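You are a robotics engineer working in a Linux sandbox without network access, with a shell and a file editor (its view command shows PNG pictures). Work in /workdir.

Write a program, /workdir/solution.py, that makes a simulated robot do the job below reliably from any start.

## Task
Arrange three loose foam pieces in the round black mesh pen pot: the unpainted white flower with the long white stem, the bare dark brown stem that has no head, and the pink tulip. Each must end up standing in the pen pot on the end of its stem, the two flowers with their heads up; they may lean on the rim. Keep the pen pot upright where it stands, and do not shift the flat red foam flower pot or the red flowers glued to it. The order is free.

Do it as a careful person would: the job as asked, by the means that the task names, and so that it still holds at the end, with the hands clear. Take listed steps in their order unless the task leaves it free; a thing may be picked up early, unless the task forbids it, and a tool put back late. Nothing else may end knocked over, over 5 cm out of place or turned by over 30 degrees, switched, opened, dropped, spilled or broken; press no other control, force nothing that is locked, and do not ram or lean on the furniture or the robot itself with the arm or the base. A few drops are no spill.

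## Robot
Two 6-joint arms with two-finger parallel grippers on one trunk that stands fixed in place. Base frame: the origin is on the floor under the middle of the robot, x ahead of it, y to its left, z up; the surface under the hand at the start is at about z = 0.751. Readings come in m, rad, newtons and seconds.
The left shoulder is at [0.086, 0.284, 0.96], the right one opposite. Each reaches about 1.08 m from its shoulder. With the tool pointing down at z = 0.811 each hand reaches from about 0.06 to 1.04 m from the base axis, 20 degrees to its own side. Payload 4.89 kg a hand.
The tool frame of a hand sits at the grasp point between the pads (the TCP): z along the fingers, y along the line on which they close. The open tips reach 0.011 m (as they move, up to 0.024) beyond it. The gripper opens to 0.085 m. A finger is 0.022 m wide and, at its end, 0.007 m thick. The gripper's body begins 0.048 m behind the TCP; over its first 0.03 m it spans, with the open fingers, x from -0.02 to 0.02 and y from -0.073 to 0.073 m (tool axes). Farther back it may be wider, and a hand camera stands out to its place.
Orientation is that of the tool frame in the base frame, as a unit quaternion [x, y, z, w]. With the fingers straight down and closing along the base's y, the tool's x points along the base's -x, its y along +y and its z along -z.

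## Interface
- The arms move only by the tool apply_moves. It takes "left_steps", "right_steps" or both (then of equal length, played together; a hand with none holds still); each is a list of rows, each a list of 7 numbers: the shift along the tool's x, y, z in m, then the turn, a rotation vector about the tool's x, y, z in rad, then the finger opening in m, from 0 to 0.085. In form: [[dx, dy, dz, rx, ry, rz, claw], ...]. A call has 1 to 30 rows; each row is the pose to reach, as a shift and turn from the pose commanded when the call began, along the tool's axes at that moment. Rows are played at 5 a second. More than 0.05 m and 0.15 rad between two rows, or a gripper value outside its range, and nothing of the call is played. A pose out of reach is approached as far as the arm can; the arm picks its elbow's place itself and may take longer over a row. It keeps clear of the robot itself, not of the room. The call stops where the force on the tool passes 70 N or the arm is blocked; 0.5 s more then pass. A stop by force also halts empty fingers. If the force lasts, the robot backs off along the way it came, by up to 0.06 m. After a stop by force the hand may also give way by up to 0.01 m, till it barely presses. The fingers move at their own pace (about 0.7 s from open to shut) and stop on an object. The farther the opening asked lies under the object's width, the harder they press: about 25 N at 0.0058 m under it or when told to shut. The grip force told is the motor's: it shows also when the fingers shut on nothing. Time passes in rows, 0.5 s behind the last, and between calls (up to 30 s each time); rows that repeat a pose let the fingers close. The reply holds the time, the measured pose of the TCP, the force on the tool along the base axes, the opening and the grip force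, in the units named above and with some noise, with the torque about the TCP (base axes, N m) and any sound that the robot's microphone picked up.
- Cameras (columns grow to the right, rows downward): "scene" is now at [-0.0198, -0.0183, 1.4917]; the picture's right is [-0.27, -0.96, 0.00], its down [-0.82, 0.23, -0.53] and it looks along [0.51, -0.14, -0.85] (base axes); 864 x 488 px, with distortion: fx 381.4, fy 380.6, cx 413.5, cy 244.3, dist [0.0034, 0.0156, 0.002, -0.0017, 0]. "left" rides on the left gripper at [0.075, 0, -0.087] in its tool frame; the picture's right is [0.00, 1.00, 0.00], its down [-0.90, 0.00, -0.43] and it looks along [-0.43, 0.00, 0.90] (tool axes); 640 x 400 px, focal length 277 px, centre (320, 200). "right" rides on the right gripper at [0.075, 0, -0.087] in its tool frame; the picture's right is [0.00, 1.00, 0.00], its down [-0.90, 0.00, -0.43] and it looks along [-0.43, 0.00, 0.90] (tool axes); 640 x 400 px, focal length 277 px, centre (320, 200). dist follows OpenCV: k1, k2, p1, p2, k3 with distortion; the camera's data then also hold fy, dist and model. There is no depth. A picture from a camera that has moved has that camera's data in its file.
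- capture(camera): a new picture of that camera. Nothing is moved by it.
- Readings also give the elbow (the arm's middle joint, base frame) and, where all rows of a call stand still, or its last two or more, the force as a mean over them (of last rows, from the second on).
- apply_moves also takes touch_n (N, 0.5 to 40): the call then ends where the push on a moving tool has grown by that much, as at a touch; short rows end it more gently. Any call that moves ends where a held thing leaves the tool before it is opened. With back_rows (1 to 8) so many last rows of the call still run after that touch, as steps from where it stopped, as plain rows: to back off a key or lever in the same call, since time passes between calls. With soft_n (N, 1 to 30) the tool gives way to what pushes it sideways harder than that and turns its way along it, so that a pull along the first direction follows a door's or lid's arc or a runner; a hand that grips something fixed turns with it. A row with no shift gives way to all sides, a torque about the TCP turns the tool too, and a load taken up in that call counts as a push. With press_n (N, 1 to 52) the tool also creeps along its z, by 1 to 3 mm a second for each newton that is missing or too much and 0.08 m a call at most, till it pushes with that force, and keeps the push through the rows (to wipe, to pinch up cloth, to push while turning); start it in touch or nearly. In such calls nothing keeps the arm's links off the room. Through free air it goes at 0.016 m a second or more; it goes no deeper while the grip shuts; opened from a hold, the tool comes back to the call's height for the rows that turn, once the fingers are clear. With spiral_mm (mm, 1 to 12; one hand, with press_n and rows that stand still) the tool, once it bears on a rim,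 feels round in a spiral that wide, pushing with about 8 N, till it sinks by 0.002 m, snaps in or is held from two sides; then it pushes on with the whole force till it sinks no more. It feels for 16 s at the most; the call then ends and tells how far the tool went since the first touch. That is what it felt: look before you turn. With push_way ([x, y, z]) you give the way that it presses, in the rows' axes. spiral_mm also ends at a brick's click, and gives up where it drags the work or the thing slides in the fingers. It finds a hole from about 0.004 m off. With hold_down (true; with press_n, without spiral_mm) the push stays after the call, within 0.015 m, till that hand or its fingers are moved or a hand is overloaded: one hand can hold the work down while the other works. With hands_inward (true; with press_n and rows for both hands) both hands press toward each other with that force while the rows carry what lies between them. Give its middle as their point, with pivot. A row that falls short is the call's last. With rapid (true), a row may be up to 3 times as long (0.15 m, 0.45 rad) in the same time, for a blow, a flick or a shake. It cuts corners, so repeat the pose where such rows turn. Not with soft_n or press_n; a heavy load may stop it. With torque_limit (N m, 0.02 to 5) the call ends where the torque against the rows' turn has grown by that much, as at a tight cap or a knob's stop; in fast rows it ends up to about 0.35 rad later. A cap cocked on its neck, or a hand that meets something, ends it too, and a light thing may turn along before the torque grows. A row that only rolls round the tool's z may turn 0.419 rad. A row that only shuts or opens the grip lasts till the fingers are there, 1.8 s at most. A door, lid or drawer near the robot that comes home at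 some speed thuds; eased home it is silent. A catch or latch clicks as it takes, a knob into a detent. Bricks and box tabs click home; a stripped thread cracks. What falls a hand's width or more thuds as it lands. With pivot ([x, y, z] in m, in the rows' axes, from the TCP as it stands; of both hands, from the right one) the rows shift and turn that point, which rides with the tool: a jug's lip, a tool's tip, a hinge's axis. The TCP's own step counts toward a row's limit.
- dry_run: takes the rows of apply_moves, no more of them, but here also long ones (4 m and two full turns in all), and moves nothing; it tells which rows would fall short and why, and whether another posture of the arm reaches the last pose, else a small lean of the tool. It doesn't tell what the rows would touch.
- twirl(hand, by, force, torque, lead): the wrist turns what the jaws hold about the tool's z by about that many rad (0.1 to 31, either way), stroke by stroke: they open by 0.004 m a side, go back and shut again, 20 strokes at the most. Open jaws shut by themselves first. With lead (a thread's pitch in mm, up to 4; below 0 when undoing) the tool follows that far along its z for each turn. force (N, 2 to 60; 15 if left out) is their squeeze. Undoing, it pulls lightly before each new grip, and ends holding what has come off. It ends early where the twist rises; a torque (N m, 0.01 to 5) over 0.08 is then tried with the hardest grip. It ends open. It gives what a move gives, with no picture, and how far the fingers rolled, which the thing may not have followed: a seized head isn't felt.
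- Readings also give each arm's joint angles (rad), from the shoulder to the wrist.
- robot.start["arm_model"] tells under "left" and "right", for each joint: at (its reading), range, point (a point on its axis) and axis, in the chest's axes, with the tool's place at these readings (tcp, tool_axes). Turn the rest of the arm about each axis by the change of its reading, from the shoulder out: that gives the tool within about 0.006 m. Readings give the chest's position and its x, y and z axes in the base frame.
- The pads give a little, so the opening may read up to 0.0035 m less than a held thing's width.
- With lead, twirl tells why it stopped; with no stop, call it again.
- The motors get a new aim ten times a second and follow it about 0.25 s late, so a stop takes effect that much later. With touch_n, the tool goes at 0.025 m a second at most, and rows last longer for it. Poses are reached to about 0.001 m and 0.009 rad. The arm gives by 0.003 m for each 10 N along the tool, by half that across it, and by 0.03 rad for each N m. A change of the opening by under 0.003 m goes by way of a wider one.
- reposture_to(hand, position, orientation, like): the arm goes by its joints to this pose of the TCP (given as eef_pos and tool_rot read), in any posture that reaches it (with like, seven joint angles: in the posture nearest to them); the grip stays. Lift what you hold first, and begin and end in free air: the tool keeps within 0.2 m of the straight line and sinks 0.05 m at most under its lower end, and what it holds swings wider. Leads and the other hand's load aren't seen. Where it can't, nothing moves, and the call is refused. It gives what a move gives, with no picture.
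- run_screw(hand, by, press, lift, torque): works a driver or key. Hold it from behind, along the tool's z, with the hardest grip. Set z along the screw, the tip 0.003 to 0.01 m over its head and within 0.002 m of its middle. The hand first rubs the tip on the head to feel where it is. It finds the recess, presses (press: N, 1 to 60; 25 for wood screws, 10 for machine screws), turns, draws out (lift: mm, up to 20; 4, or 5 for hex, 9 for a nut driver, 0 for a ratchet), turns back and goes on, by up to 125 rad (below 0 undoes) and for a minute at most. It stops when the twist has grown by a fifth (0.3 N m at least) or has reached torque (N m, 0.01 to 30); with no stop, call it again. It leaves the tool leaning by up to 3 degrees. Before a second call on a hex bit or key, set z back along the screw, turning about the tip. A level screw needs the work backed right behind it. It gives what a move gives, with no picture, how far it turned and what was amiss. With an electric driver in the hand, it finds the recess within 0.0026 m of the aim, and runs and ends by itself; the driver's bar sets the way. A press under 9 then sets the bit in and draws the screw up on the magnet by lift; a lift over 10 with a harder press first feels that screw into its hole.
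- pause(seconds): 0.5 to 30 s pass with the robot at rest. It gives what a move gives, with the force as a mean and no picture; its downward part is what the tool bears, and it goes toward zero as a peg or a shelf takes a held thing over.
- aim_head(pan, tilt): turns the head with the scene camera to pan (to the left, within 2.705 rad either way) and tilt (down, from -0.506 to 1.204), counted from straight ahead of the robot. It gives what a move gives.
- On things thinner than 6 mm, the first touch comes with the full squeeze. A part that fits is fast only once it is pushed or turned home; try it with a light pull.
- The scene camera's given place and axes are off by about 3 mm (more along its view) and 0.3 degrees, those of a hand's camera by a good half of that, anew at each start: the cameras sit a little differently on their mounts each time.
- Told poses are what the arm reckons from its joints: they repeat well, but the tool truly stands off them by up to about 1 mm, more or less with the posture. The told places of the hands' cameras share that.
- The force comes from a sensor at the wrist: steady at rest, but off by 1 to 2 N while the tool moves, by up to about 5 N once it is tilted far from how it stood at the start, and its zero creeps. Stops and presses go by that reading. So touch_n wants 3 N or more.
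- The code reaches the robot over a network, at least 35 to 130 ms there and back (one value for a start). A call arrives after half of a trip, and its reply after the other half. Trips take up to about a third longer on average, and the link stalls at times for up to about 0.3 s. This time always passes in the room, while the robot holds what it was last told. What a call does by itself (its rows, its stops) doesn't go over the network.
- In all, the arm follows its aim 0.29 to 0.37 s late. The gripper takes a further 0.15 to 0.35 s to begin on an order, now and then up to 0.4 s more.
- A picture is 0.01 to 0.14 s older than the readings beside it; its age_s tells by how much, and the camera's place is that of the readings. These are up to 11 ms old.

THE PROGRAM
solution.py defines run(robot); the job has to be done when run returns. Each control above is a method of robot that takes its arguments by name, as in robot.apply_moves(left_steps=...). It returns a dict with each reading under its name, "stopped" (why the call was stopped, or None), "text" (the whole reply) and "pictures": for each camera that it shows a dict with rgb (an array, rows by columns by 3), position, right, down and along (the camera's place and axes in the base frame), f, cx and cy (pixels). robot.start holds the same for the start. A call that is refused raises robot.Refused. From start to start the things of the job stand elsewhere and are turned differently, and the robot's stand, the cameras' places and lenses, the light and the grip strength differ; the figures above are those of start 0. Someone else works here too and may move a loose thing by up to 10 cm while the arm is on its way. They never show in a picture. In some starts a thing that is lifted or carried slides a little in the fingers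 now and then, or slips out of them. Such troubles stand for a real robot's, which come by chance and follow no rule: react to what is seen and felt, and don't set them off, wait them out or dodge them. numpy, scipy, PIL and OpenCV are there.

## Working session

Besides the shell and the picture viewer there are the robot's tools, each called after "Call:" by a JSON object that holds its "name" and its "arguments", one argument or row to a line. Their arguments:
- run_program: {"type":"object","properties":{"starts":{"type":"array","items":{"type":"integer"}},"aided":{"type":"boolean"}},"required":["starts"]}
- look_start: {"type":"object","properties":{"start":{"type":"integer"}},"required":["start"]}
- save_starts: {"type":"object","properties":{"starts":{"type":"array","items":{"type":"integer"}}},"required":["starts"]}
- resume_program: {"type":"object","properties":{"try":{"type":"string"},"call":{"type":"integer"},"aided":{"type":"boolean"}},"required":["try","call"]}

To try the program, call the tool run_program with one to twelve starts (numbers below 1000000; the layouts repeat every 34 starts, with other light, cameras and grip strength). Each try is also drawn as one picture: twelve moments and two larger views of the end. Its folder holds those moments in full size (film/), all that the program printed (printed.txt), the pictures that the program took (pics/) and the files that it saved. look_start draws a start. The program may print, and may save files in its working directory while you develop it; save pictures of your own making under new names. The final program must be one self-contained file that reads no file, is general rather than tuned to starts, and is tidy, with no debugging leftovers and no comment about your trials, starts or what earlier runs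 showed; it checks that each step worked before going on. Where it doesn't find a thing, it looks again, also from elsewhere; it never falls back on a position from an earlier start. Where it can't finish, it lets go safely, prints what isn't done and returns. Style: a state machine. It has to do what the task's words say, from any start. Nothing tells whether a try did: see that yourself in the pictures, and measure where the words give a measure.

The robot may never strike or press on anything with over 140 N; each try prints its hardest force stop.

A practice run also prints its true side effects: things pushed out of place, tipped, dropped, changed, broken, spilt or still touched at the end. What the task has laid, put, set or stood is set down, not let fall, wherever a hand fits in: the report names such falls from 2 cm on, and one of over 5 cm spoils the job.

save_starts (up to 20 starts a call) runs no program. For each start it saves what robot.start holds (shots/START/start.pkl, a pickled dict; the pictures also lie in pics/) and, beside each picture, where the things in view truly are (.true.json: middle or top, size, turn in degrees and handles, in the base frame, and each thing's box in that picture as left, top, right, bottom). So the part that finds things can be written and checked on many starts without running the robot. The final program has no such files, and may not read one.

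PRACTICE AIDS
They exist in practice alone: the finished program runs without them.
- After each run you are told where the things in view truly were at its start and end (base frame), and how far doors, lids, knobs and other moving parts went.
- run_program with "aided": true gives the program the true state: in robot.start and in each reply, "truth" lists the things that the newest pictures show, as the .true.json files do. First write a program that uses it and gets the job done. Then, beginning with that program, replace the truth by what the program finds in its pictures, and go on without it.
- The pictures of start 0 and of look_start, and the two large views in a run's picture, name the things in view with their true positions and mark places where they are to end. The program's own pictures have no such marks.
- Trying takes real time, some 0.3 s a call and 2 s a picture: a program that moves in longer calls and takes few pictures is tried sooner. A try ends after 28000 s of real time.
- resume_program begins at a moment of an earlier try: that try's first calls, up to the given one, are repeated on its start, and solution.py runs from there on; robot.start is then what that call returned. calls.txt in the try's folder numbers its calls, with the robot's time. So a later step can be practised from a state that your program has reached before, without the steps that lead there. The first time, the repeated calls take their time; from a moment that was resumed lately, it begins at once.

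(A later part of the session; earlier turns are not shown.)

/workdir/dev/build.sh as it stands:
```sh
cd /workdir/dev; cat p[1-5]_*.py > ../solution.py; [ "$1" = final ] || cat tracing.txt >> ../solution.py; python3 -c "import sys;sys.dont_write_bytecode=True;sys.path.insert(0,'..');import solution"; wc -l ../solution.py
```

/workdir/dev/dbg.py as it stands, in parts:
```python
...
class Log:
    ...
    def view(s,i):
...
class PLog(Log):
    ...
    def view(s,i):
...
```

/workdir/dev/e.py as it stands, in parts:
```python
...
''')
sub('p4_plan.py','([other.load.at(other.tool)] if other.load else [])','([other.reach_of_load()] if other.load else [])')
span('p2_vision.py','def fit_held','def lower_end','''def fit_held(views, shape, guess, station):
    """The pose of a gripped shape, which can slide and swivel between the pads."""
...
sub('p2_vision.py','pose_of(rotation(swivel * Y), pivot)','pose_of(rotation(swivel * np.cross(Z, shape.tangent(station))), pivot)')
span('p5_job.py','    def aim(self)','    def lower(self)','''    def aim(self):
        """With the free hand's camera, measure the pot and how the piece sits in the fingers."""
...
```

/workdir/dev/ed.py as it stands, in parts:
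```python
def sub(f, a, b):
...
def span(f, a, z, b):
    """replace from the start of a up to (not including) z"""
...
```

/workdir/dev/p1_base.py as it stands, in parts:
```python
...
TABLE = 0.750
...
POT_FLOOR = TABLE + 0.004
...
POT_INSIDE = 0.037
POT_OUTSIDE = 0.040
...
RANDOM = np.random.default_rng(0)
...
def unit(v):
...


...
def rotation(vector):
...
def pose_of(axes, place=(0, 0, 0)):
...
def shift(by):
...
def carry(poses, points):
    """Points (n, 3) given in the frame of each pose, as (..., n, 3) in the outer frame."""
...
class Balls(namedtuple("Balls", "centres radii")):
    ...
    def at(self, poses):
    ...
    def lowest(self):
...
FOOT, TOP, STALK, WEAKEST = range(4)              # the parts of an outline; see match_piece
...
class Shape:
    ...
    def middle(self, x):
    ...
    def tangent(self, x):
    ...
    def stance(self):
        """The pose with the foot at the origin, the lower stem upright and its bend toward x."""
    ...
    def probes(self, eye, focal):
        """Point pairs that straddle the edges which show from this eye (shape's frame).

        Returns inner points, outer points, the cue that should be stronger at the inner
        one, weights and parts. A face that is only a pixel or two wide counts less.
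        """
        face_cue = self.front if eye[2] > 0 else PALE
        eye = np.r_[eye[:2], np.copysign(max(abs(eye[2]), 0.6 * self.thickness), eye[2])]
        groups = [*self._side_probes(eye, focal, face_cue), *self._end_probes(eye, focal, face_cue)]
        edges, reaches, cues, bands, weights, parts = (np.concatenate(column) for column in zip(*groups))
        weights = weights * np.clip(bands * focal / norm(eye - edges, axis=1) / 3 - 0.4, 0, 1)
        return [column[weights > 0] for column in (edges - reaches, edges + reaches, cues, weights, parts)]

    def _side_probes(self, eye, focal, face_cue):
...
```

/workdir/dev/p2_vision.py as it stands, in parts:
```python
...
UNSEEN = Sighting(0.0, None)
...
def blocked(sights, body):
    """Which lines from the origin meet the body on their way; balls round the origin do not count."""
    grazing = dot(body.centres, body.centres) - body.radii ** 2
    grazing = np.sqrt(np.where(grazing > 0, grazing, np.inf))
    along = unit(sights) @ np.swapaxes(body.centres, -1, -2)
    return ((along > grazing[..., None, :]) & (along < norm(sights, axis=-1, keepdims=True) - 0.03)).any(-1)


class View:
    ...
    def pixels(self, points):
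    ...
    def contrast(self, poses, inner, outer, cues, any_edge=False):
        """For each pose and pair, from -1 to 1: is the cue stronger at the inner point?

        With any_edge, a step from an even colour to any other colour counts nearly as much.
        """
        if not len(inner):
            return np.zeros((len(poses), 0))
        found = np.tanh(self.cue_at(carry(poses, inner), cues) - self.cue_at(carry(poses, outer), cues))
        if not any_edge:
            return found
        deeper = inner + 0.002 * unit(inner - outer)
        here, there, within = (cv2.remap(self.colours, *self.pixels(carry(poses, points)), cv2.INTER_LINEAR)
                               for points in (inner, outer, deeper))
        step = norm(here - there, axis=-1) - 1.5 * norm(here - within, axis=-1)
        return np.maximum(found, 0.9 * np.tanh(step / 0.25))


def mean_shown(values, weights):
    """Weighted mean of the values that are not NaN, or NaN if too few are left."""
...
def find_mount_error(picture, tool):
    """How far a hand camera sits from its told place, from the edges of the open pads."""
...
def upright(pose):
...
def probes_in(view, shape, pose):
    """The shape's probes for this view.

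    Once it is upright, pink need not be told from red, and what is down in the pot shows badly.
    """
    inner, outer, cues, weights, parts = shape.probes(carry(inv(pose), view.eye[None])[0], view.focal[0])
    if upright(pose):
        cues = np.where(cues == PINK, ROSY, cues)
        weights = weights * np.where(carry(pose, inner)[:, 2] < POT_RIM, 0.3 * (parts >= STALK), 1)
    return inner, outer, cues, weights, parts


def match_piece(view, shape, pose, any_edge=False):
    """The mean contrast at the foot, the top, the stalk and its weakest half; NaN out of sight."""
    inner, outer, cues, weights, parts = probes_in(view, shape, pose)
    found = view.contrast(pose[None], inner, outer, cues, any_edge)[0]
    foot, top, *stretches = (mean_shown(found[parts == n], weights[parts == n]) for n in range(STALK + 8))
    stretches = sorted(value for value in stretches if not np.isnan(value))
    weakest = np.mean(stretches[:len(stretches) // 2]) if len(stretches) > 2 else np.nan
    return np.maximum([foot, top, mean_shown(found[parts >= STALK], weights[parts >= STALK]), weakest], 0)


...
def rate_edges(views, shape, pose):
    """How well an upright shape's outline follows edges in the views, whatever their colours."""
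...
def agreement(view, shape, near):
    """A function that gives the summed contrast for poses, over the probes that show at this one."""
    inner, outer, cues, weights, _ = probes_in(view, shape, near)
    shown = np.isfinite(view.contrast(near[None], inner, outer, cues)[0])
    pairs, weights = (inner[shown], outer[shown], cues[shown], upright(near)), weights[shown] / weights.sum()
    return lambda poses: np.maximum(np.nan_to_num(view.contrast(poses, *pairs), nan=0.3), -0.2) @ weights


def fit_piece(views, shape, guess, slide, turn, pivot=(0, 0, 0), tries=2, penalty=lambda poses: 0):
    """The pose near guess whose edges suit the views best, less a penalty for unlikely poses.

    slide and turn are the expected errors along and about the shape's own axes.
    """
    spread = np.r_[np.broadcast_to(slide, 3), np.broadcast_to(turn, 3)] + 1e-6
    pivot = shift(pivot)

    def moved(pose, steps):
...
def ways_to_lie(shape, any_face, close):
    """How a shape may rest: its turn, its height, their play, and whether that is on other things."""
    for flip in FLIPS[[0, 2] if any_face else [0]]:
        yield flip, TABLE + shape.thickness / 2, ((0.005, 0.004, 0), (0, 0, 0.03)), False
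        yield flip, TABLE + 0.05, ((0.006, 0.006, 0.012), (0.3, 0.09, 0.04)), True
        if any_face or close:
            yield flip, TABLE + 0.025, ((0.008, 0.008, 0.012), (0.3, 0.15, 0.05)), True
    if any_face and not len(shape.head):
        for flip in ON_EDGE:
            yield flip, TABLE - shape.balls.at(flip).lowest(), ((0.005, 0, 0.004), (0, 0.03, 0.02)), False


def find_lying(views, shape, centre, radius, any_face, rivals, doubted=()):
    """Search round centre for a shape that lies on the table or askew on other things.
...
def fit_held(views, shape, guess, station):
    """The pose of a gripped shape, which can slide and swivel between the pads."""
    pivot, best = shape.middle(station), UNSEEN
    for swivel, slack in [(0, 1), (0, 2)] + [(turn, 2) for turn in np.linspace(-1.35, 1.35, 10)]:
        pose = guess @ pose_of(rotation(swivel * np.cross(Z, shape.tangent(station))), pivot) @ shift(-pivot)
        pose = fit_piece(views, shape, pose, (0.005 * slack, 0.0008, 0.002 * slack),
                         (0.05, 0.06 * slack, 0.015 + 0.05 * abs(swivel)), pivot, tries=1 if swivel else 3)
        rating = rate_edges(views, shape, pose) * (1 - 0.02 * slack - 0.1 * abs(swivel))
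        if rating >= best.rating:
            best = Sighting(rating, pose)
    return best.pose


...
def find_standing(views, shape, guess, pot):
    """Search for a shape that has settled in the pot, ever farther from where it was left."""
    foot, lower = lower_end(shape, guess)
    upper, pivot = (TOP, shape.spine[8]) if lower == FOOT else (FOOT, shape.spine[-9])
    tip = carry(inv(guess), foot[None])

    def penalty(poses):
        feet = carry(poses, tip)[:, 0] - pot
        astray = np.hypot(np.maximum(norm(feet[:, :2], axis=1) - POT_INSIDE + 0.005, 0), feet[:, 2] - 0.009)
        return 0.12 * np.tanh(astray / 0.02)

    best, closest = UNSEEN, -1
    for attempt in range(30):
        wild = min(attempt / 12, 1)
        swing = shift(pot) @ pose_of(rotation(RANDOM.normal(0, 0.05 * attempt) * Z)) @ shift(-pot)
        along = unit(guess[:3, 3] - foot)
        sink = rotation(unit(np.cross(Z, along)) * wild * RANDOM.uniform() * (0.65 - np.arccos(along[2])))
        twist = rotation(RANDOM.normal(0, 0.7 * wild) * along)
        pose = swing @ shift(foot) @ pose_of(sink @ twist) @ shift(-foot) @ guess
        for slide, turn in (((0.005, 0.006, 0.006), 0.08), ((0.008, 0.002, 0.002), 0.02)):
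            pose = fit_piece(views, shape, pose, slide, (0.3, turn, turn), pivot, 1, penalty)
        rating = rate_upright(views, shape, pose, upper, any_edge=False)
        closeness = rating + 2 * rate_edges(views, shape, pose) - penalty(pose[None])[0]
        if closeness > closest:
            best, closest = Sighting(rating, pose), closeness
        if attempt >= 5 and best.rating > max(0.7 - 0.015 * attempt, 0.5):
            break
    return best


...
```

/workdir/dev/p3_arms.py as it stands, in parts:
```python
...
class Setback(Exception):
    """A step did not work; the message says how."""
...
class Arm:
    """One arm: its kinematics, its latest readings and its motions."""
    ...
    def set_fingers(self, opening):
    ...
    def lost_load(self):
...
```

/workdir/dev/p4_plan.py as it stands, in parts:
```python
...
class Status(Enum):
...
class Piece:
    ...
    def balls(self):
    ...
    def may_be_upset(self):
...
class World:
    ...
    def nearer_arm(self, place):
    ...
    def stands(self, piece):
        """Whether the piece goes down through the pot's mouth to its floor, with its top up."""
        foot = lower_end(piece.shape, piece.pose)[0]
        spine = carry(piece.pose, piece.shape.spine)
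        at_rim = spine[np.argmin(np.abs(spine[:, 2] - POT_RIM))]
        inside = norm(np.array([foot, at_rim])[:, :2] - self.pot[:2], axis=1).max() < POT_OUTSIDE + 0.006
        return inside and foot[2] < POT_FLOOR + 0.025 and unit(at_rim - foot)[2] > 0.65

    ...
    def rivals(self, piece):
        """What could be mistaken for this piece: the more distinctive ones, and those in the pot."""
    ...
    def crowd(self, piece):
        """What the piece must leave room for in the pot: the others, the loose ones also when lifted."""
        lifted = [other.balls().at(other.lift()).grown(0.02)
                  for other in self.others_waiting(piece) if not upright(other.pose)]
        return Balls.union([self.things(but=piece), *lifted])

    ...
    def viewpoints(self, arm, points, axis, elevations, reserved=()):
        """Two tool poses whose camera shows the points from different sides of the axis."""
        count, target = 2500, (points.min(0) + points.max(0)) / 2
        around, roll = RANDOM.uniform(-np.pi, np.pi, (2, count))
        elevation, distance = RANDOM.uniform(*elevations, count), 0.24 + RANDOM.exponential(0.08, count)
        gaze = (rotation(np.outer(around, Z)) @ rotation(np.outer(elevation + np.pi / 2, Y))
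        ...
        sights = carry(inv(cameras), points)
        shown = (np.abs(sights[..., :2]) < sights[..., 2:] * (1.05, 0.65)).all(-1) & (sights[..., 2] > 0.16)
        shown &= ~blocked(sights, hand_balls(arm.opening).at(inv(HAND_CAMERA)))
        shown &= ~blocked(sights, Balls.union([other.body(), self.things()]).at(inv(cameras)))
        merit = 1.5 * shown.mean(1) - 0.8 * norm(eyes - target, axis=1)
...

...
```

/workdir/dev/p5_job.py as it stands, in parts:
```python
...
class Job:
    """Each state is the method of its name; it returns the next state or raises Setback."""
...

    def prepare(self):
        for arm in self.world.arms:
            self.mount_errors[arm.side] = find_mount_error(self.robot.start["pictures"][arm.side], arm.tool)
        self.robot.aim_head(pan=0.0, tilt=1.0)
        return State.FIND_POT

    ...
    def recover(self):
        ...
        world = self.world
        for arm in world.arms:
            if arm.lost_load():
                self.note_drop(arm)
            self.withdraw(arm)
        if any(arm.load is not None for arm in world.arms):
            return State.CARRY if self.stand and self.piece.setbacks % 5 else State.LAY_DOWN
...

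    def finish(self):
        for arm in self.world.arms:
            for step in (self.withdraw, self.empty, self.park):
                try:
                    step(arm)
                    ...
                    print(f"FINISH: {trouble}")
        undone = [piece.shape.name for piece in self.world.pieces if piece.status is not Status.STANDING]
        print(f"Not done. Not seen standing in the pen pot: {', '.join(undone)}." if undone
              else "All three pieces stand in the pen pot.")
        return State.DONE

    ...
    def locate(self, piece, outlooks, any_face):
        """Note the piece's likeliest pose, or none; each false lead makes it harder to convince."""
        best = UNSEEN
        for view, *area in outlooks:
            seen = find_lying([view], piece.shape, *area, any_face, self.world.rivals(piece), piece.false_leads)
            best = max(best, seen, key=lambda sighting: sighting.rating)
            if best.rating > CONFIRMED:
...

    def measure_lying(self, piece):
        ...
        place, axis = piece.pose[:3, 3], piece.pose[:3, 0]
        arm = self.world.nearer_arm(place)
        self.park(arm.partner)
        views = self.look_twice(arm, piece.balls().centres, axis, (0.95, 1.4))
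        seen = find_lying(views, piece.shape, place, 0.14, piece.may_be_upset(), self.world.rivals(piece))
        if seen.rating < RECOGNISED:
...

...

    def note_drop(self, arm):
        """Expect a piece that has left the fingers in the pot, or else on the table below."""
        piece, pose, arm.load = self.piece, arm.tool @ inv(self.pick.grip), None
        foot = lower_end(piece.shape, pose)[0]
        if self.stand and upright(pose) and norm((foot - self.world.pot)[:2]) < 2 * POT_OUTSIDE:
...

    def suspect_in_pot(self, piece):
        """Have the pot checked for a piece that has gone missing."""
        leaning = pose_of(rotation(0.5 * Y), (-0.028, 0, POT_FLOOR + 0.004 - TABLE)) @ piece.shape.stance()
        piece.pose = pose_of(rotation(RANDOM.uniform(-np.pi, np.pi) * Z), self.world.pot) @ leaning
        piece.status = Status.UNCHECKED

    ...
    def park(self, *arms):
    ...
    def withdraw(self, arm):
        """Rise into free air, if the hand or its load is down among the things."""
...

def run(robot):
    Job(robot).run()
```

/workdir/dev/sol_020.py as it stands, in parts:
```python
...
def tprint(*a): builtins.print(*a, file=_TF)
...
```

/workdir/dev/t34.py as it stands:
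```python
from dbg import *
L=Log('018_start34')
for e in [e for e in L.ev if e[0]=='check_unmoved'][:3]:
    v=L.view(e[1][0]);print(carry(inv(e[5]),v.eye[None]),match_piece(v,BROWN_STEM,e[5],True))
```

```bash
cd /workdir/dev && python3 - <<'E'
from ed import *
sub('p1_base.py','''        edges, reaches, cues, bands, weights, parts = (np.concatenate(column) for column in zip(*groups))
''','''        edges, reaches, cues, bands, weights, parts = map(np.concatenate, zip(*groups))
''')
sub('p1_base.py','''        return [column[weights > 0] for column in (edges - reaches, edges + reaches, cues, weights, parts)]
''','''        columns = edges - reaches, edges + reaches, cues, weights, parts
        return [column[weights > 0] for column in columns]
''')
V='p2_vision.py'
sub(V,'''    return ((along > grazing[..., None, :]) & (along < norm(sights, axis=-1, keepdims=True) - 0.03)).any(-1)
''','''    in_front = along < norm(sights, axis=-1, keepdims=True) - 0.03
    return (in_front & (along > grazing[..., None, :])).any(-1)
''')
sub(V,'''        here, there, within = (cv2.remap(self.colours, *self.pixels(carry(poses, points)), cv2.INTER_LINEAR)
                               for points in (inner, outer, deeper))
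''','''        pixels = [self.pixels(carry(poses, points)) for points in (inner, outer, deeper)]
        here, there, within = (cv2.remap(self.colours, u, v, cv2.INTER_LINEAR) for u, v in pixels)
''')
sub(V,'''    inner, outer, cues, weights, parts = shape.probes(carry(inv(pose), view.eye[None])[0], view.focal[0])
''','''    eye = carry(inv(pose), view.eye[None])[0]
    inner, outer, cues, weights, parts = shape.probes(eye, view.focal[0])
''')
sub(V,'''(mean_shown(found[parts == n], weights[parts == n]) for n in range(STALK + 8))''','''(mean_shown(found, weights * (parts == n)) for n in range(STALK + 8))''')
sub(V,'mean_shown(found[parts >= STALK], weights[parts >= STALK])','mean_shown(found, weights * (parts >= STALK))')
span(V,'    pairs, weights = (inner[shown]','def fit_piece','''    pairs, shares = (inner[shown], outer[shown], cues[shown]), weights[shown] / weights.sum()

    def judge(poses):
        found = view.contrast(poses, *pairs, any_edge=upright(near))
        return np.maximum(np.nan_to_num(found, nan=0.3), -0.2) @ shares
    return judge


''')
sub(V,'''            yield flip, TABLE - shape.balls.at(flip).lowest(), ((0.005''','''            height = TABLE - shape.balls.at(flip).lowest()
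            yield flip, height, ((0.005''')
span(V,'    pivot, best = shape.middle(station), UNSEEN','        rating = rate_edges(views, shape, pose) * (1','''    pivot, axis, best = shape.middle(station), np.cross(Z, shape.tangent(station)), UNSEEN
    for swivel, slack in [(0, 1), (0, 2)] + [(angle, 2) for angle in np.linspace(-1.35, 1.35, 10)]:
        pose = guess @ pose_of(rotation(swivel * axis), pivot) @ shift(-pivot)
        slide = 0.005 * slack, 0.0008, 0.002 * slack
        turn = 0.05, 0.06 * slack, 0.015 + 0.05 * abs(swivel)
        pose = fit_piece(views, shape, pose, slide, turn, pivot, tries=1 if swivel else 3)
''')
sub(V,'''        astray = np.hypot(np.maximum(norm(feet[:, :2], axis=1) - POT_INSIDE + 0.005, 0), feet[:, 2] - 0.009)
        return 0.12 * np.tanh(astray / 0.02)
''','''        outside = np.maximum(norm(feet[:, :2], axis=1) - POT_INSIDE + 0.005, 0)
        return 0.12 * np.tanh(np.hypot(outside, feet[:, 2] - 0.009) / 0.02)
''')
sub(V,'''        sink = rotation(unit(np.cross(Z, along)) * wild * RANDOM.uniform() * (0.65 - np.arccos(along[2])))
''','''        slump = wild * RANDOM.uniform() * (0.65 - np.arccos(along[2]))
        sink = rotation(slump * unit(np.cross(Z, along)))
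''')
P='p4_plan.py'
sub(P,'''        inside = norm(np.array([foot, at_rim])[:, :2] - self.pot[:2], axis=1).max() < POT_OUTSIDE + 0.006
''','''        inside = all(norm((point - self.pot)[:2]) < POT_OUTSIDE + 0.006 for point in (foot, at_rim))
''')
sub(P,'"""What the piece must leave room for in the pot: the others, the loose ones also when lifted."""','"""What the piece must leave room for: the others, and the loose ones\' way up."""')
sub(P,'''        shown = (np.abs(sights[..., :2]) < sights[..., 2:] * (1.05, 0.65)).all(-1) & (sights[..., 2] > 0.16)
''','''        shown = (np.abs(sights[..., :2]) < sights[..., 2:] * (1.05, 0.65)).all(-1)
        shown &= sights[..., 2] > 0.16
''')
J='p5_job.py'
sub(J,'''            self.mount_errors[arm.side] = find_mount_error(self.robot.start["pictures"][arm.side], arm.tool)
''','''            picture = self.robot.start["pictures"][arm.side]
            self.mount_errors[arm.side] = find_mount_error(picture, arm.tool)
''')
sub(J,'''    def prepare(self):
''','''    def prepare(self):
        """Measure how the hand cameras sit on their mounts, and face the table."""
''')
sub(J,'''        undone = [piece.shape.name for piece in self.world.pieces if piece.status is not Status.STANDING]
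''','''        undone = [piece.shape.name for piece in self.world.pieces
                  if piece.status is not Status.STANDING]
''')
sub(J,'''        best = UNSEEN
        for view, *area in outlooks:
            seen = find_lying([view], piece.shape, *area, any_face, self.world.rivals(piece), piece.false_leads)
''','''        best, rivals = UNSEEN, self.world.rivals(piece)
        for view, *area in outlooks:
            seen = find_lying([view], piece.shape, *area, any_face, rivals, piece.false_leads)
''')
sub(J,'''        arm = self.world.nearer_arm(place)
        self.park(arm.partner)
''','''        arm, rivals = self.world.nearer_arm(place), self.world.rivals(piece)
        self.park(arm.partner)
''')
sub(J,'piece.may_be_upset(), self.world.rivals(piece))','piece.may_be_upset(), rivals)')
sub(J,'''        leaning = pose_of(rotation(0.5 * Y), (-0.028, 0, POT_FLOOR + 0.004 - TABLE)) @ piece.shape.stance()
''','''        foot = -0.028, 0, POT_FLOOR + 0.004 - TABLE
        leaning = pose_of(rotation(0.5 * Y), foot) @ piece.shape.stance()
''')
sub(J,'''        for arm in world.arms:
            if arm.lost_load():
                self.note_drop(arm)
            self.withdraw(arm)
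''','''        self.note_drop()
        for arm in world.arms:
            self.withdraw(arm)
''')
sub(J,'''    def finish(self):
''','''    def finish(self):
        """Put down what is still held, take the hands clear, and tell what is done."""
        self.note_drop()
''')
sub(J,'''    def note_drop(self, arm):
        """Expect a piece that has left the fingers in the pot, or else on the table below."""
        piece, pose, arm.load = self.piece, arm.tool @ inv(self.pick.grip), None
''','''    def note_drop(self):
        """If the piece has left the fingers, expect it in the pot or else on the table below."""
        if not (self.pick and self.pick.arm.lost_load()):
            return
        piece, arm = self.piece, self.pick.arm
        pose, arm.load = arm.tool @ inv(self.pick.grip), None
''')
s=open('tracing.txt').read()
s=s.replace('''def run(robot):
    try: Job(Spy''','''_follow = Arm.follow; DROPPED = set(); JOB = []; DR = np.random.default_rng()
def _dropping(self, path, *a, **k):
    import sys
    job, caller = JOB[0], [sys._getframe(n).f_code.co_name for n in (1, 2)]
    if self.load is not None and job.piece not in DROPPED and ("carry" in caller or (caller[0] == "grip" and DR.uniform() < .25)):
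        DROPPED.add(job.piece); n = int(len(path) * DR.uniform(.6 if caller[0] == "grip" else .1, 1.1)) + 1
        _follow(self, path[:n]); tprint("INJECTED DROP", job.piece.shape.name, n, len(path), (self.tool @ inv(job.pick.grip))[:3, [3, 0]].T.ravel())
        self.set_fingers(self.opening + .004); self.set_fingers(.03); raise Setback("injected drop")
    return _follow(self, path, *a, **k)
def run(robot):
    JOB.append(Job(Spy(robot)))
    if robot.start.get("truth"): Arm.follow = _dropping
    try: JOB[0].run()
    #Job(Spy''')
open('tracing.txt','w').write(s)
E
export OMP_NUM_THREADS=1 OPENBLAS_NUM_THREADS=1; tail -7 tracing.txt; python3 t28.py | head -3; python3 t34.py; bash build.sh
```

```text
    return _follow(self, path, *a, **k)
def run(robot):
    JOB.append(Job(Spy(robot)))
    if robot.start.get("truth"): Arm.follow = _dropping
    try: JOB[0].run()
    #Job(Spy(robot)).run()
    finally: pickle.dump(LOG, open("log.pkl", "wb"))
09 16 b 3 moved 139 r 0.68 [ 4.  3. -2.] | 2.9s
08 2 b 3 moved 21 r 0.84 [ 4. -2. -1.] | 08 2 b 3 moved 21 r 0.84 [ 4. -2. -1.] | 08 2 b 2 moved 5 r 0.83 [ 2.  1. -4.] | 2.0s
08 2 p 3 moved 17 r 0.80 [-2.  1.  1.] | 08 2 p 3 moved 17 r 0.80 [-1.  1.  1.] | 08 2 p 2 moved 5 r 0.86 [-2.  2. -3.] | 1.7s
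[[-0.086 -0.231  0.001]] [0.96  0.969 0.965 0.963]
[[-0.064 -0.231 -0.014]] [  nan 0.98  0.971 0.965]
[[-0.063 -0.123  0.   ]] [  nan 0.981 0.967 0.966]
1718 ../solution.py
```

Call:
{"name": "run_program", "arguments": {
  "starts": [1,3,6,9,12,17,20,27],
  "aided": true
}}

```text
start 1: the program ran to its end; ended at 643 s after 210 calls; force stops 0; side effects: pink flower was dropped, not set down; white flower was dropped, not set down; picture: runs/021_start1/film.png
truly, at the start (base frame, m): unpainted foam flower middle [0.398, -0.238, 0.755], turned -136.0 degrees; pen pot top [0.414, 0.008, 0.754], turned 103.0 degrees; foam stem middle [0.37, 0.2, 0.755], turned -16.0 degrees; foam tulip middle [0.698, 0.004, 0.799], turned 89.0 degrees; foam offcut middle [0.679, 0.351, 0.819], turned 96.0 degrees; foam offcut middle [0.722, 0.228, 0.823], turned 94.0 degrees; foam offcut middle [0.678, 0.233, 0.789], turned 2.0 degrees; foam offcut middle [0.704, 0.328, 0.81], turned 144.0 degrees; foam offcut middle [0.731, 0.222, 0.806], turned 67.0 degrees; pen pot middle [0.414, 0.008, 0.799], turned 103.0 degrees; foam offcut middle [0.778, 0.357, 0.828], turned 121.0 degrees; foam offcut middle [0.692, 0.417, 0.786], turned 65.0 degrees; foam flower middle [0.811, -0.124, 0.791], turned 90.0 degrees; foam offcut middle [0.78, 0.338, 0.806], turned 101.0 degrees; foam flower middle [0.809, -0.046, 0.791], turned 90.0 degrees; foam bar middle [0.731, 0.428, 0.795], turned 29.0 degrees
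truly, at the end (base frame, m): unpainted foam flower middle [0.36, 0.045, 0.899], turned -3.0 degrees; pen pot top [0.415, 0.008, 0.754], turned 105.0 degrees; foam stem middle [0.384, 0.026, 0.848], turned -16.0 degrees; foam tulip middle [0.5, 0.009, 0.891], turned 0.0 degrees
truly, parts that move: wooden box lid turns from 0 (shut) to 100 (open) degrees: -0 at the start, -0 to -0 on the way, -0 at the end
GRIP (brown stem): injected drop
APPROACH (brown stem): it has been moved
CARRY (pink tulip): injected drop
CARRY (white flower): injected drop
LOWER (white flower): the right arm stopped short (stopped in row 10 (right hand): the force on the tool changed by as much as was asked; the commanded pose now lies on the row's line, as far along as the tool got)
All three pieces stand in the pen pot.

start 3: the program ran to its end; ended at 988 s after 275 calls; force stops 0; side effects: white flower on the floor; picture: runs/021_start3/film.png
truly, at the start (base frame, m): unpainted foam flower middle [0.44, -0.326, 0.755], turned -146.0 degrees; pen pot top [0.445, 0.111, 0.754], turned 177.0 degrees; foam stem middle [0.439, 0.489, 0.755], turned -134.0 degrees; foam tulip middle [0.748, 0.004, 0.799], turned 89.0 degrees; foam offcut middle [0.729, 0.351, 0.819], turned 96.0 degrees; foam offcut middle [0.772, 0.228, 0.823], turned 94.0 degrees; foam offcut middle [0.728, 0.233, 0.789], turned 2.0 degrees; foam offcut middle [0.754, 0.328, 0.81], turned 144.0 degrees; foam offcut middle [0.781, 0.222, 0.806], turned 67.0 degrees; foam offcut middle [0.828, 0.357, 0.828], turned 121.0 degrees; foam offcut middle [0.742, 0.417, 0.786], turned 65.0 degrees; foam offcut middle [0.83, 0.338, 0.806], turned 101.0 degrees; foam scrap middle [0.79, 0.407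, 0.793], turned 102.0 degrees; foam bar middle [0.781, 0.428, 0.795], turned 29.0 degrees; pen pot middle [0.445, 0.111, 0.799], turned 177.0 degrees; foam offcut middle [0.842, 0.348, 0.79], turned 55.0 degrees
truly, at the end (base frame, m): pen pot top [0.444, 0.11, 0.754], turned 176.0 degrees; foam stem middle [0.469, 0.138, 0.849], turned 32.0 degrees; foam tulip middle [0.373, 0.062, 0.891], turned -140.0 degrees
truly, parts that move: wooden box lid turns from 0 (shut) to 100 (open) degrees: -0 at the start, -0 to -0 on the way, -0 at the end
APPROACH (brown stem): it has been moved
CARRY (brown stem): injected drop
CARRY (pink tulip): injected drop
AIM (pink tulip): there is no way into the pot from here
CARRY (pink tulip): there is no way into the pot with this grip
CARRY (pink tulip): there is no way into the pot with this grip
CARRY (white flower): injected drop
SEARCH (white flower): it is not to be seen on the table
All three pieces stand in the pen pot.

start 6: the program ran to its end; ended at 770 s after 210 calls; force stops 0; side effects: white flower was dropped, not set down; pink flower was dropped, not set down; spare stem was dropped, not set down; picture: runs/021_start6/film.png
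truly, at the start (base frame, m): unpainted foam flower middle [0.34, -0.177, 0.755], turned 5.0 degrees; pen pot top [0.425, 0.083, 0.754], turned 152.0 degrees; foam stem middle [0.446, 0.183, 0.755], turned 6.0 degrees; foam tulip middle [0.698, -0.046, 0.799], turned 89.0 degrees; foam offcut middle [0.679, 0.301, 0.819], turned 96.0 degrees; foam offcut middle [0.704, 0.278, 0.81], turned 144.0 degrees; foam offcut middle [0.722, 0.178, 0.823], turned 94.0 degrees; foam offcut middle [0.678, 0.183, 0.789], turned 2.0 degrees; foam offcut middle [0.692, 0.367, 0.786], turned 65.0 degrees; foam offcut middle [0.778, 0.307, 0.828], turned 121.0 degrees; foam offcut middle [0.731, 0.172, 0.806], turned 67.0 degrees; foam bar middle [0.731, 0.378, 0.795], turned 29.0 degrees; foam scrap middle [0.74, 0.357, 0.793], turned 102.0 degrees; pen pot middle [0.425, 0.083, 0.799], turned 152.0 degrees; foam offcut middle [0.78, 0.288, 0.806], turned 101.0 degrees; foam flower middle [0.811, -0.174, 0.791], turned 90.0 degrees
truly, at the end (base frame, m): unpainted foam flower middle [0.18, -0.11, 0.051], turned -60.0 degrees; pen pot top [0.422, 0.082, 0.754], turned 151.0 degrees; foam stem middle [0.393, 0.104, 0.846], turned -33.0 degrees; foam tulip middle [0.494, 0.041, 0.895], turned -13.0 degrees
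truly, parts that move: wooden box lid turns from 0 (shut) to 100 (open) degrees: -0 at the start, -0 to -0 on the way, -0 at the end
CARRY (brown stem): injected drop
GRIP (pink tulip): the right arm stopped short (held up)
GRIP (pink tulip): the right arm stopped short (stopped in row 9 (right hand): the force on the tool changed by as much as was asked; the commanded pose now lies on the row's line, as far along as the tool got)
CARRY (pink tulip): injected drop
CARRY (white flower): injected drop
SEARCH (white flower): it is not to be seen on the table
All three pieces stand in the pen pot.

start 9: the program ran to its end; ended at 636 s after 210 calls; force stops 0; side effects: none; picture: runs/021_start9/film.png
truly, at the start (base frame, m): unpainted foam flower middle [0.405, -0.207, 0.755], turned -15.0 degrees; pen pot top [0.346, 0.032, 0.754], turned -85.0 degrees; foam stem middle [0.429, 0.212, 0.755], turned 58.0 degrees; foam tulip middle [0.648, -0.096, 0.799], turned 89.0 degrees; foam flower middle [0.761, -0.224, 0.791], turned 90.0 degrees; foam flower middle [0.804, -0.263, 0.791], turned 90.0 degrees; foam offcut middle [0.629, 0.251, 0.819], turned 96.0 degrees; foam flower middle [0.759, -0.146, 0.791], turned 90.0 degrees; foam offcut middle [0.654, 0.228, 0.81], turned 144.0 degrees; foam offcut middle [0.728, 0.257, 0.828], turned 121.0 degrees; foam offcut middle [0.672, 0.128, 0.823], turned 94.0 degrees; foam flower middle [0.756, -0.067, 0.791], turned 90.0 degrees; foam offcut middle [0.642, 0.317, 0.786], turned 65.0 degrees; foam bar middle [0.681, 0.328, 0.795], turned 29.0 degrees; foam offcut middle [0.628, 0.133, 0.789], turned 2.0 degrees; foam scrap middle [0.69, 0.307, 0.793], turned 102.0 degrees
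truly, at the end (base frame, m): unpainted foam flower middle [0.288, -0.013, 0.897], turned 50.0 degrees; pen pot top [0.345, 0.031, 0.754], turned -85.0 degrees; foam stem middle [0.31, 0.024, 0.846], turned 19.0 degrees; foam tulip middle [0.428, 0.053, 0.891], turned 19.0 degrees
truly, parts that move: wooden box lid turns from 0 (shut) to 100 (open) degrees: -0 at the start, -0 to -0 on the way, -0 at the end
APPROACH (brown stem): it has been moved
CARRY (brown stem): injected drop
GRIP (pink tulip): injected drop
GRIP (white flower): injected drop
All three pieces stand in the pen pot.

start 12: the program ran to its end; ended at 521 s after 173 calls; force stops 0; side effects: none; picture: runs/021_start12/film.png
truly, at the start (base frame, m): unpainted foam flower middle [0.391, -0.361, 0.755], turned -150.0 degrees; foam stem middle [0.429, 0.168, 0.755], turned -98.0 degrees; foam tulip middle [0.698, -0.096, 0.799], turned 89.0 degrees; foam offcut middle [0.679, 0.251, 0.819], turned 96.0 degrees; foam offcut middle [0.722, 0.128, 0.823], turned 94.0 degrees; foam offcut middle [0.704, 0.228, 0.81], turned 144.0 degrees; foam offcut middle [0.678, 0.133, 0.789], turned 2.0 degrees; foam offcut middle [0.731, 0.122, 0.806], turned 67.0 degrees; wooden box lid middle [0.7, -0.526, 0.819], turned to -0.0 degrees (shut 0.0, open 100.0); foam offcut middle [0.778, 0.257, 0.828], turned 121.0 degrees; foam offcut middle [0.78, 0.238, 0.806], turned 101.0 degrees; foam offcut middle [0.692, 0.317, 0.786], turned 65.0 degrees; foam scrap middle [0.74, 0.307, 0.793], turned 102.0 degrees; foam bar middle [0.731, 0.328, 0.795], turned 29.0 degrees; foam offcut middle [0.792, 0.248, 0.79], turned 55.0 degrees; foam leaf middle [0.806, 0.16, 0.786], turned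 177.0 degrees
truly, at the end (base frame, m): unpainted foam flower middle [0.262, 0.056, 0.892], turned 13.0 degrees; pen pot top [0.328, 0.091, 0.754], turned -124.0 degrees; foam stem middle [0.357, 0.074, 0.85], turned 174.0 degrees; foam tulip middle [0.328, 0.177, 0.893], turned 95.0 degrees
truly, parts that move: wooden box lid turns from 0 (shut) to 100 (open) degrees: -0 at the start, -0 to -0 on the way, -0 at the end
APPROACH (brown stem): it has been moved
CARRY (brown stem): injected drop
GRIP (pink tulip): injected drop
AIM (pink tulip): there is no way into the pot from here
CARRY (white flower): injected drop
All three pieces stand in the pen pot.

start 17: the program ran to its end; ended at 1079 s after 240 calls; force stops 0; side effects: none; picture: runs/021_start17/film.png
truly, at the start (base frame, m): unpainted foam flower middle [0.401, -0.227, 0.755], turned 0.0 degrees; foam stem middle [0.427, 0.275, 0.756], turned -6.0 degrees; foam tulip middle [0.648, 0.004, 0.799], turned 89.0 degrees; foam flower middle [0.761, -0.123, 0.791], turned 90.0 degrees; foam flower middle [0.805, -0.163, 0.791], turned 90.0 degrees; foam flower middle [0.759, -0.045, 0.791], turned 90.0 degrees; foam offcut middle [0.672, 0.229, 0.823], turned 94.0 degrees; foam offcut middle [0.629, 0.351, 0.819], turned 96.0 degrees; foam flower middle [0.756, 0.033, 0.791], turned 90.0 degrees; foam offcut middle [0.654, 0.329, 0.81], turned 144.0 degrees; foam offcut middle [0.628, 0.233, 0.789], turned 3.0 degrees; foam offcut middle [0.681, 0.222, 0.806], turned 67.0 degrees; foam offcut middle [0.728, 0.357, 0.828], turned 121.0 degrees; wooden box lid middle [0.65, -0.426, 0.819], turned to -0.0 degrees (shut 0.0, open 100.0); foam offcut middle [0.73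, 0.338, 0.806], turned 101.0 degrees; foam offcut middle [0.642, 0.417, 0.786], turned 65.0 degrees
truly, at the end (base frame, m): unpainted foam flower middle [0.326, 0.077, 0.888], turned -8.0 degrees; pen pot top [0.399, 0.055, 0.754], turned 165.0 degrees; foam stem middle [0.369, 0.077, 0.846], turned 151.0 degrees; foam tulip middle [0.581, 0.01, 0.833], turned 78.0 degrees
truly, parts that move: wooden box lid turns from 0 (shut) to 100 (open) degrees: -0 at the start, -0 to -0 on the way, -0 at the end
CARRY (brown stem): injected drop
CARRY (pink tulip): injected drop
INSPECT (pink tulip): a closer look does not show it there
INSPECT (pink tulip): a closer look does not show it there
INSPECT (pink tulip): a closer look does not show it there
INSPECT (pink tulip): a closer look does not show it there
INSPECT (pink tulip): a closer look does not show it there
SEARCH (pink tulip): it is not to be seen on the table
VERIFY (pink tulip): it is not seen standing in the pot
CARRY (white flower): injected drop
Not done. Not seen standing in the pen pot: pink tulip.

start 20: the program ran to its end; ended at 461 s after 160 calls; force stops 0; side effects: none; picture: runs/021_start20/film.png
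truly, at the start (base frame, m): unpainted foam flower middle [0.432, -0.408, 0.755], turned -7.0 degrees; pen pot top [0.435, 0.204, 0.754], turned -50.0 degrees; foam stem middle [0.376, 0.47, 0.755], turned 10.0 degrees; foam tulip middle [0.648, -0.046, 0.799], turned 89.0 degrees; foam flower middle [0.761, -0.174, 0.791], turned 90.0 degrees; foam flower middle [0.759, -0.096, 0.791], turned 90.0 degrees; foam offcut middle [0.629, 0.301, 0.819], turned 96.0 degrees; foam offcut middle [0.642, 0.367, 0.786], turned 65.0 degrees; foam bar middle [0.681, 0.378, 0.795], turned 29.0 degrees; foam flower middle [0.756, -0.017, 0.791], turned 90.0 degrees; foam offcut middle [0.728, 0.307, 0.828], turned 121.0 degrees; foam offcut middle [0.654, 0.278, 0.81], turned 144.0 degrees; foam scrap middle [0.69, 0.357, 0.793], turned 102.0 degrees; foam flower middle [0.804, -0.213, 0.791], turned 90.0 degrees; foam offcut middle [0.73, 0.288, 0.806], turned 101.0 degrees; foam sheet offcut middle [0.624, 0.531, 0.766], turned 102.0 degrees
truly, at the end (base frame, m): unpainted foam flower middle [0.404, 0.24, 0.914], turned 48.0 degrees; pen pot top [0.434, 0.204, 0.754], turned -50.0 degrees; foam stem middle [0.432, 0.241, 0.847], turned 85.0 degrees; foam tulip middle [0.448, 0.289, 0.891], turned 85.0 degrees
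truly, parts that move: wooden box lid turns from 0 (shut) to 100 (open) degrees: -0 at the start, -0 to -0 on the way, -0 at the end
GRIP (brown stem): injected drop
LOWER (brown stem): it has slid in the fingers
CARRY (pink tulip): injected drop
CARRY (white flower): injected drop
All three pieces stand in the pen pot.

start 27: the program ran to its end; ended at 1473 s after 288 calls; force stops 0; side effects: white flower on the floor; pink flower is still touched; white flower was dropped, not set down; pink flower was dropped, not set down; picture: runs/021_start27/film.png
truly, at the start (base frame, m): unpainted foam flower middle [0.438, -0.192, 0.755], turned -160.0 degrees; foam stem middle [0.349, 0.367, 0.755], turned -167.0 degrees; foam tulip middle [0.648, 0.004, 0.799], turned 89.0 degrees; foam offcut middle [0.629, 0.351, 0.819], turned 96.0 degrees; foam flower middle [0.759, -0.046, 0.791], turned 90.0 degrees; foam flower middle [0.761, -0.124, 0.791], turned 90.0 degrees; foam offcut middle [0.654, 0.328, 0.81], turned 144.0 degrees; foam offcut middle [0.728, 0.357, 0.828], turned 121.0 degrees; foam flower middle [0.756, 0.033, 0.791], turned 90.0 degrees; foam offcut middle [0.672, 0.228, 0.823], turned 94.0 degrees; foam offcut middle [0.642, 0.417, 0.786], turned 65.0 degrees; foam bar middle [0.681, 0.428, 0.795], turned 29.0 degrees; foam scrap middle [0.69, 0.407, 0.793], turned 102.0 degrees; foam offcut middle [0.73, 0.338, 0.806], turned 101.0 degrees; foam offcut middle [0.628, 0.233, 0.789], turned 2.0 degrees; foam offcut middle [0.681, 0.222, 0.806], turned 67.0 degrees
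truly, at the end (base frame, m): pen pot top [0.289, 0.124, 0.754], turned -85.0 degrees; foam stem middle [0.325, 0.122, 0.846], turned 177.0 degrees; foam tulip middle [0.273, 0.036, 0.748], turned 18.0 degrees
truly, parts that move: wooden box lid turns from 0 (shut) to 100 (open) degrees: -0 at the start, -0 to -0 on the way, -0 at the end
CARRY (brown stem): injected drop
CARRY (pink tulip): injected drop
VERIFY (pink tulip): it is not seen standing in the pot
INSPECT (pink tulip): a closer look does not show it there
INSPECT (pink tulip): a closer look does not show it there
SEARCH (pink tulip): it is not to be seen on the table
VERIFY (pink tulip): it is not seen standing in the pot
SEARCH (pink tulip): it is not to be seen on the table
VERIFY (pink tulip): it is not seen standing in the pot
CARRY (white flower): injected drop
SEARCH (white flower): it is not to be seen on the table
Not done. Not seen standing in the pen pot: pink tulip.
```

```bash
cd /workdir; ls; ls dev; wc -l dev/p*.py dev/tracing.txt solution.py; cat dev/build.sh
```

```text
dev
pics
runs
shots
solution.py
start0
a.txt
b.txt
base0.py
build.sh
case_1_19.pkl
case_4_8.pkl
dbg.py
e.py
ed.py
end.py
exp_head.py
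f.sh
held.py
m0.png
m12.png
m18.png
m24.png
m30.png
m6.png
mont.py
o1.txt
o2.txt
o_0.txt
o_1.txt
o_2.txt
o_3.txt
o_4.txt
o_5.txt
ov.py
p1_base.py
p2_vision.py
p3_arms.py
p4_old.txt
p4_plan.py
p5_job.py
pots.pkl
r1.pkl
r2.pkl
resume.sh
rows.pkl
shapes0.py
sol_012.py
sol_013.py
sol_016.py
sol_017.py
sol_020.py
sw.py
t1.py
t10.py
t11.py
t12.py
t13.py
t14.py
t15.py
t16.py
t17.py
t18.py
t19.py
t2.py
t20.py
t21.py
t22.py
t23.py
t24.py
t25.py
t26.py
t27.py
t28.py
t29.py
t3.py
t30.py
t31.py
t32.py
t33.py
t34.py
t4.py
t5.py
t6.py
t7.py
t8.py
t9.py
trace.txt
tracing.txt
util.py
z.png
z2.png
   276 dev/p1_base.py
   423 dev/p2_vision.py
   162 dev/p3_arms.py
   373 dev/p4_plan.py
   403 dev/p5_job.py
    81 dev/tracing.txt
  1718 solution.py
  3436 total
cd /workdir/dev; cat p[1-5]_*.py > ../solution.py; [ "$1" = final ] || cat tracing.txt >> ../solution.py; python3 -c "import sys;sys.dont_write_bytecode=True;sys.path.insert(0,'..');import solution"; wc -l ../solution.py
```

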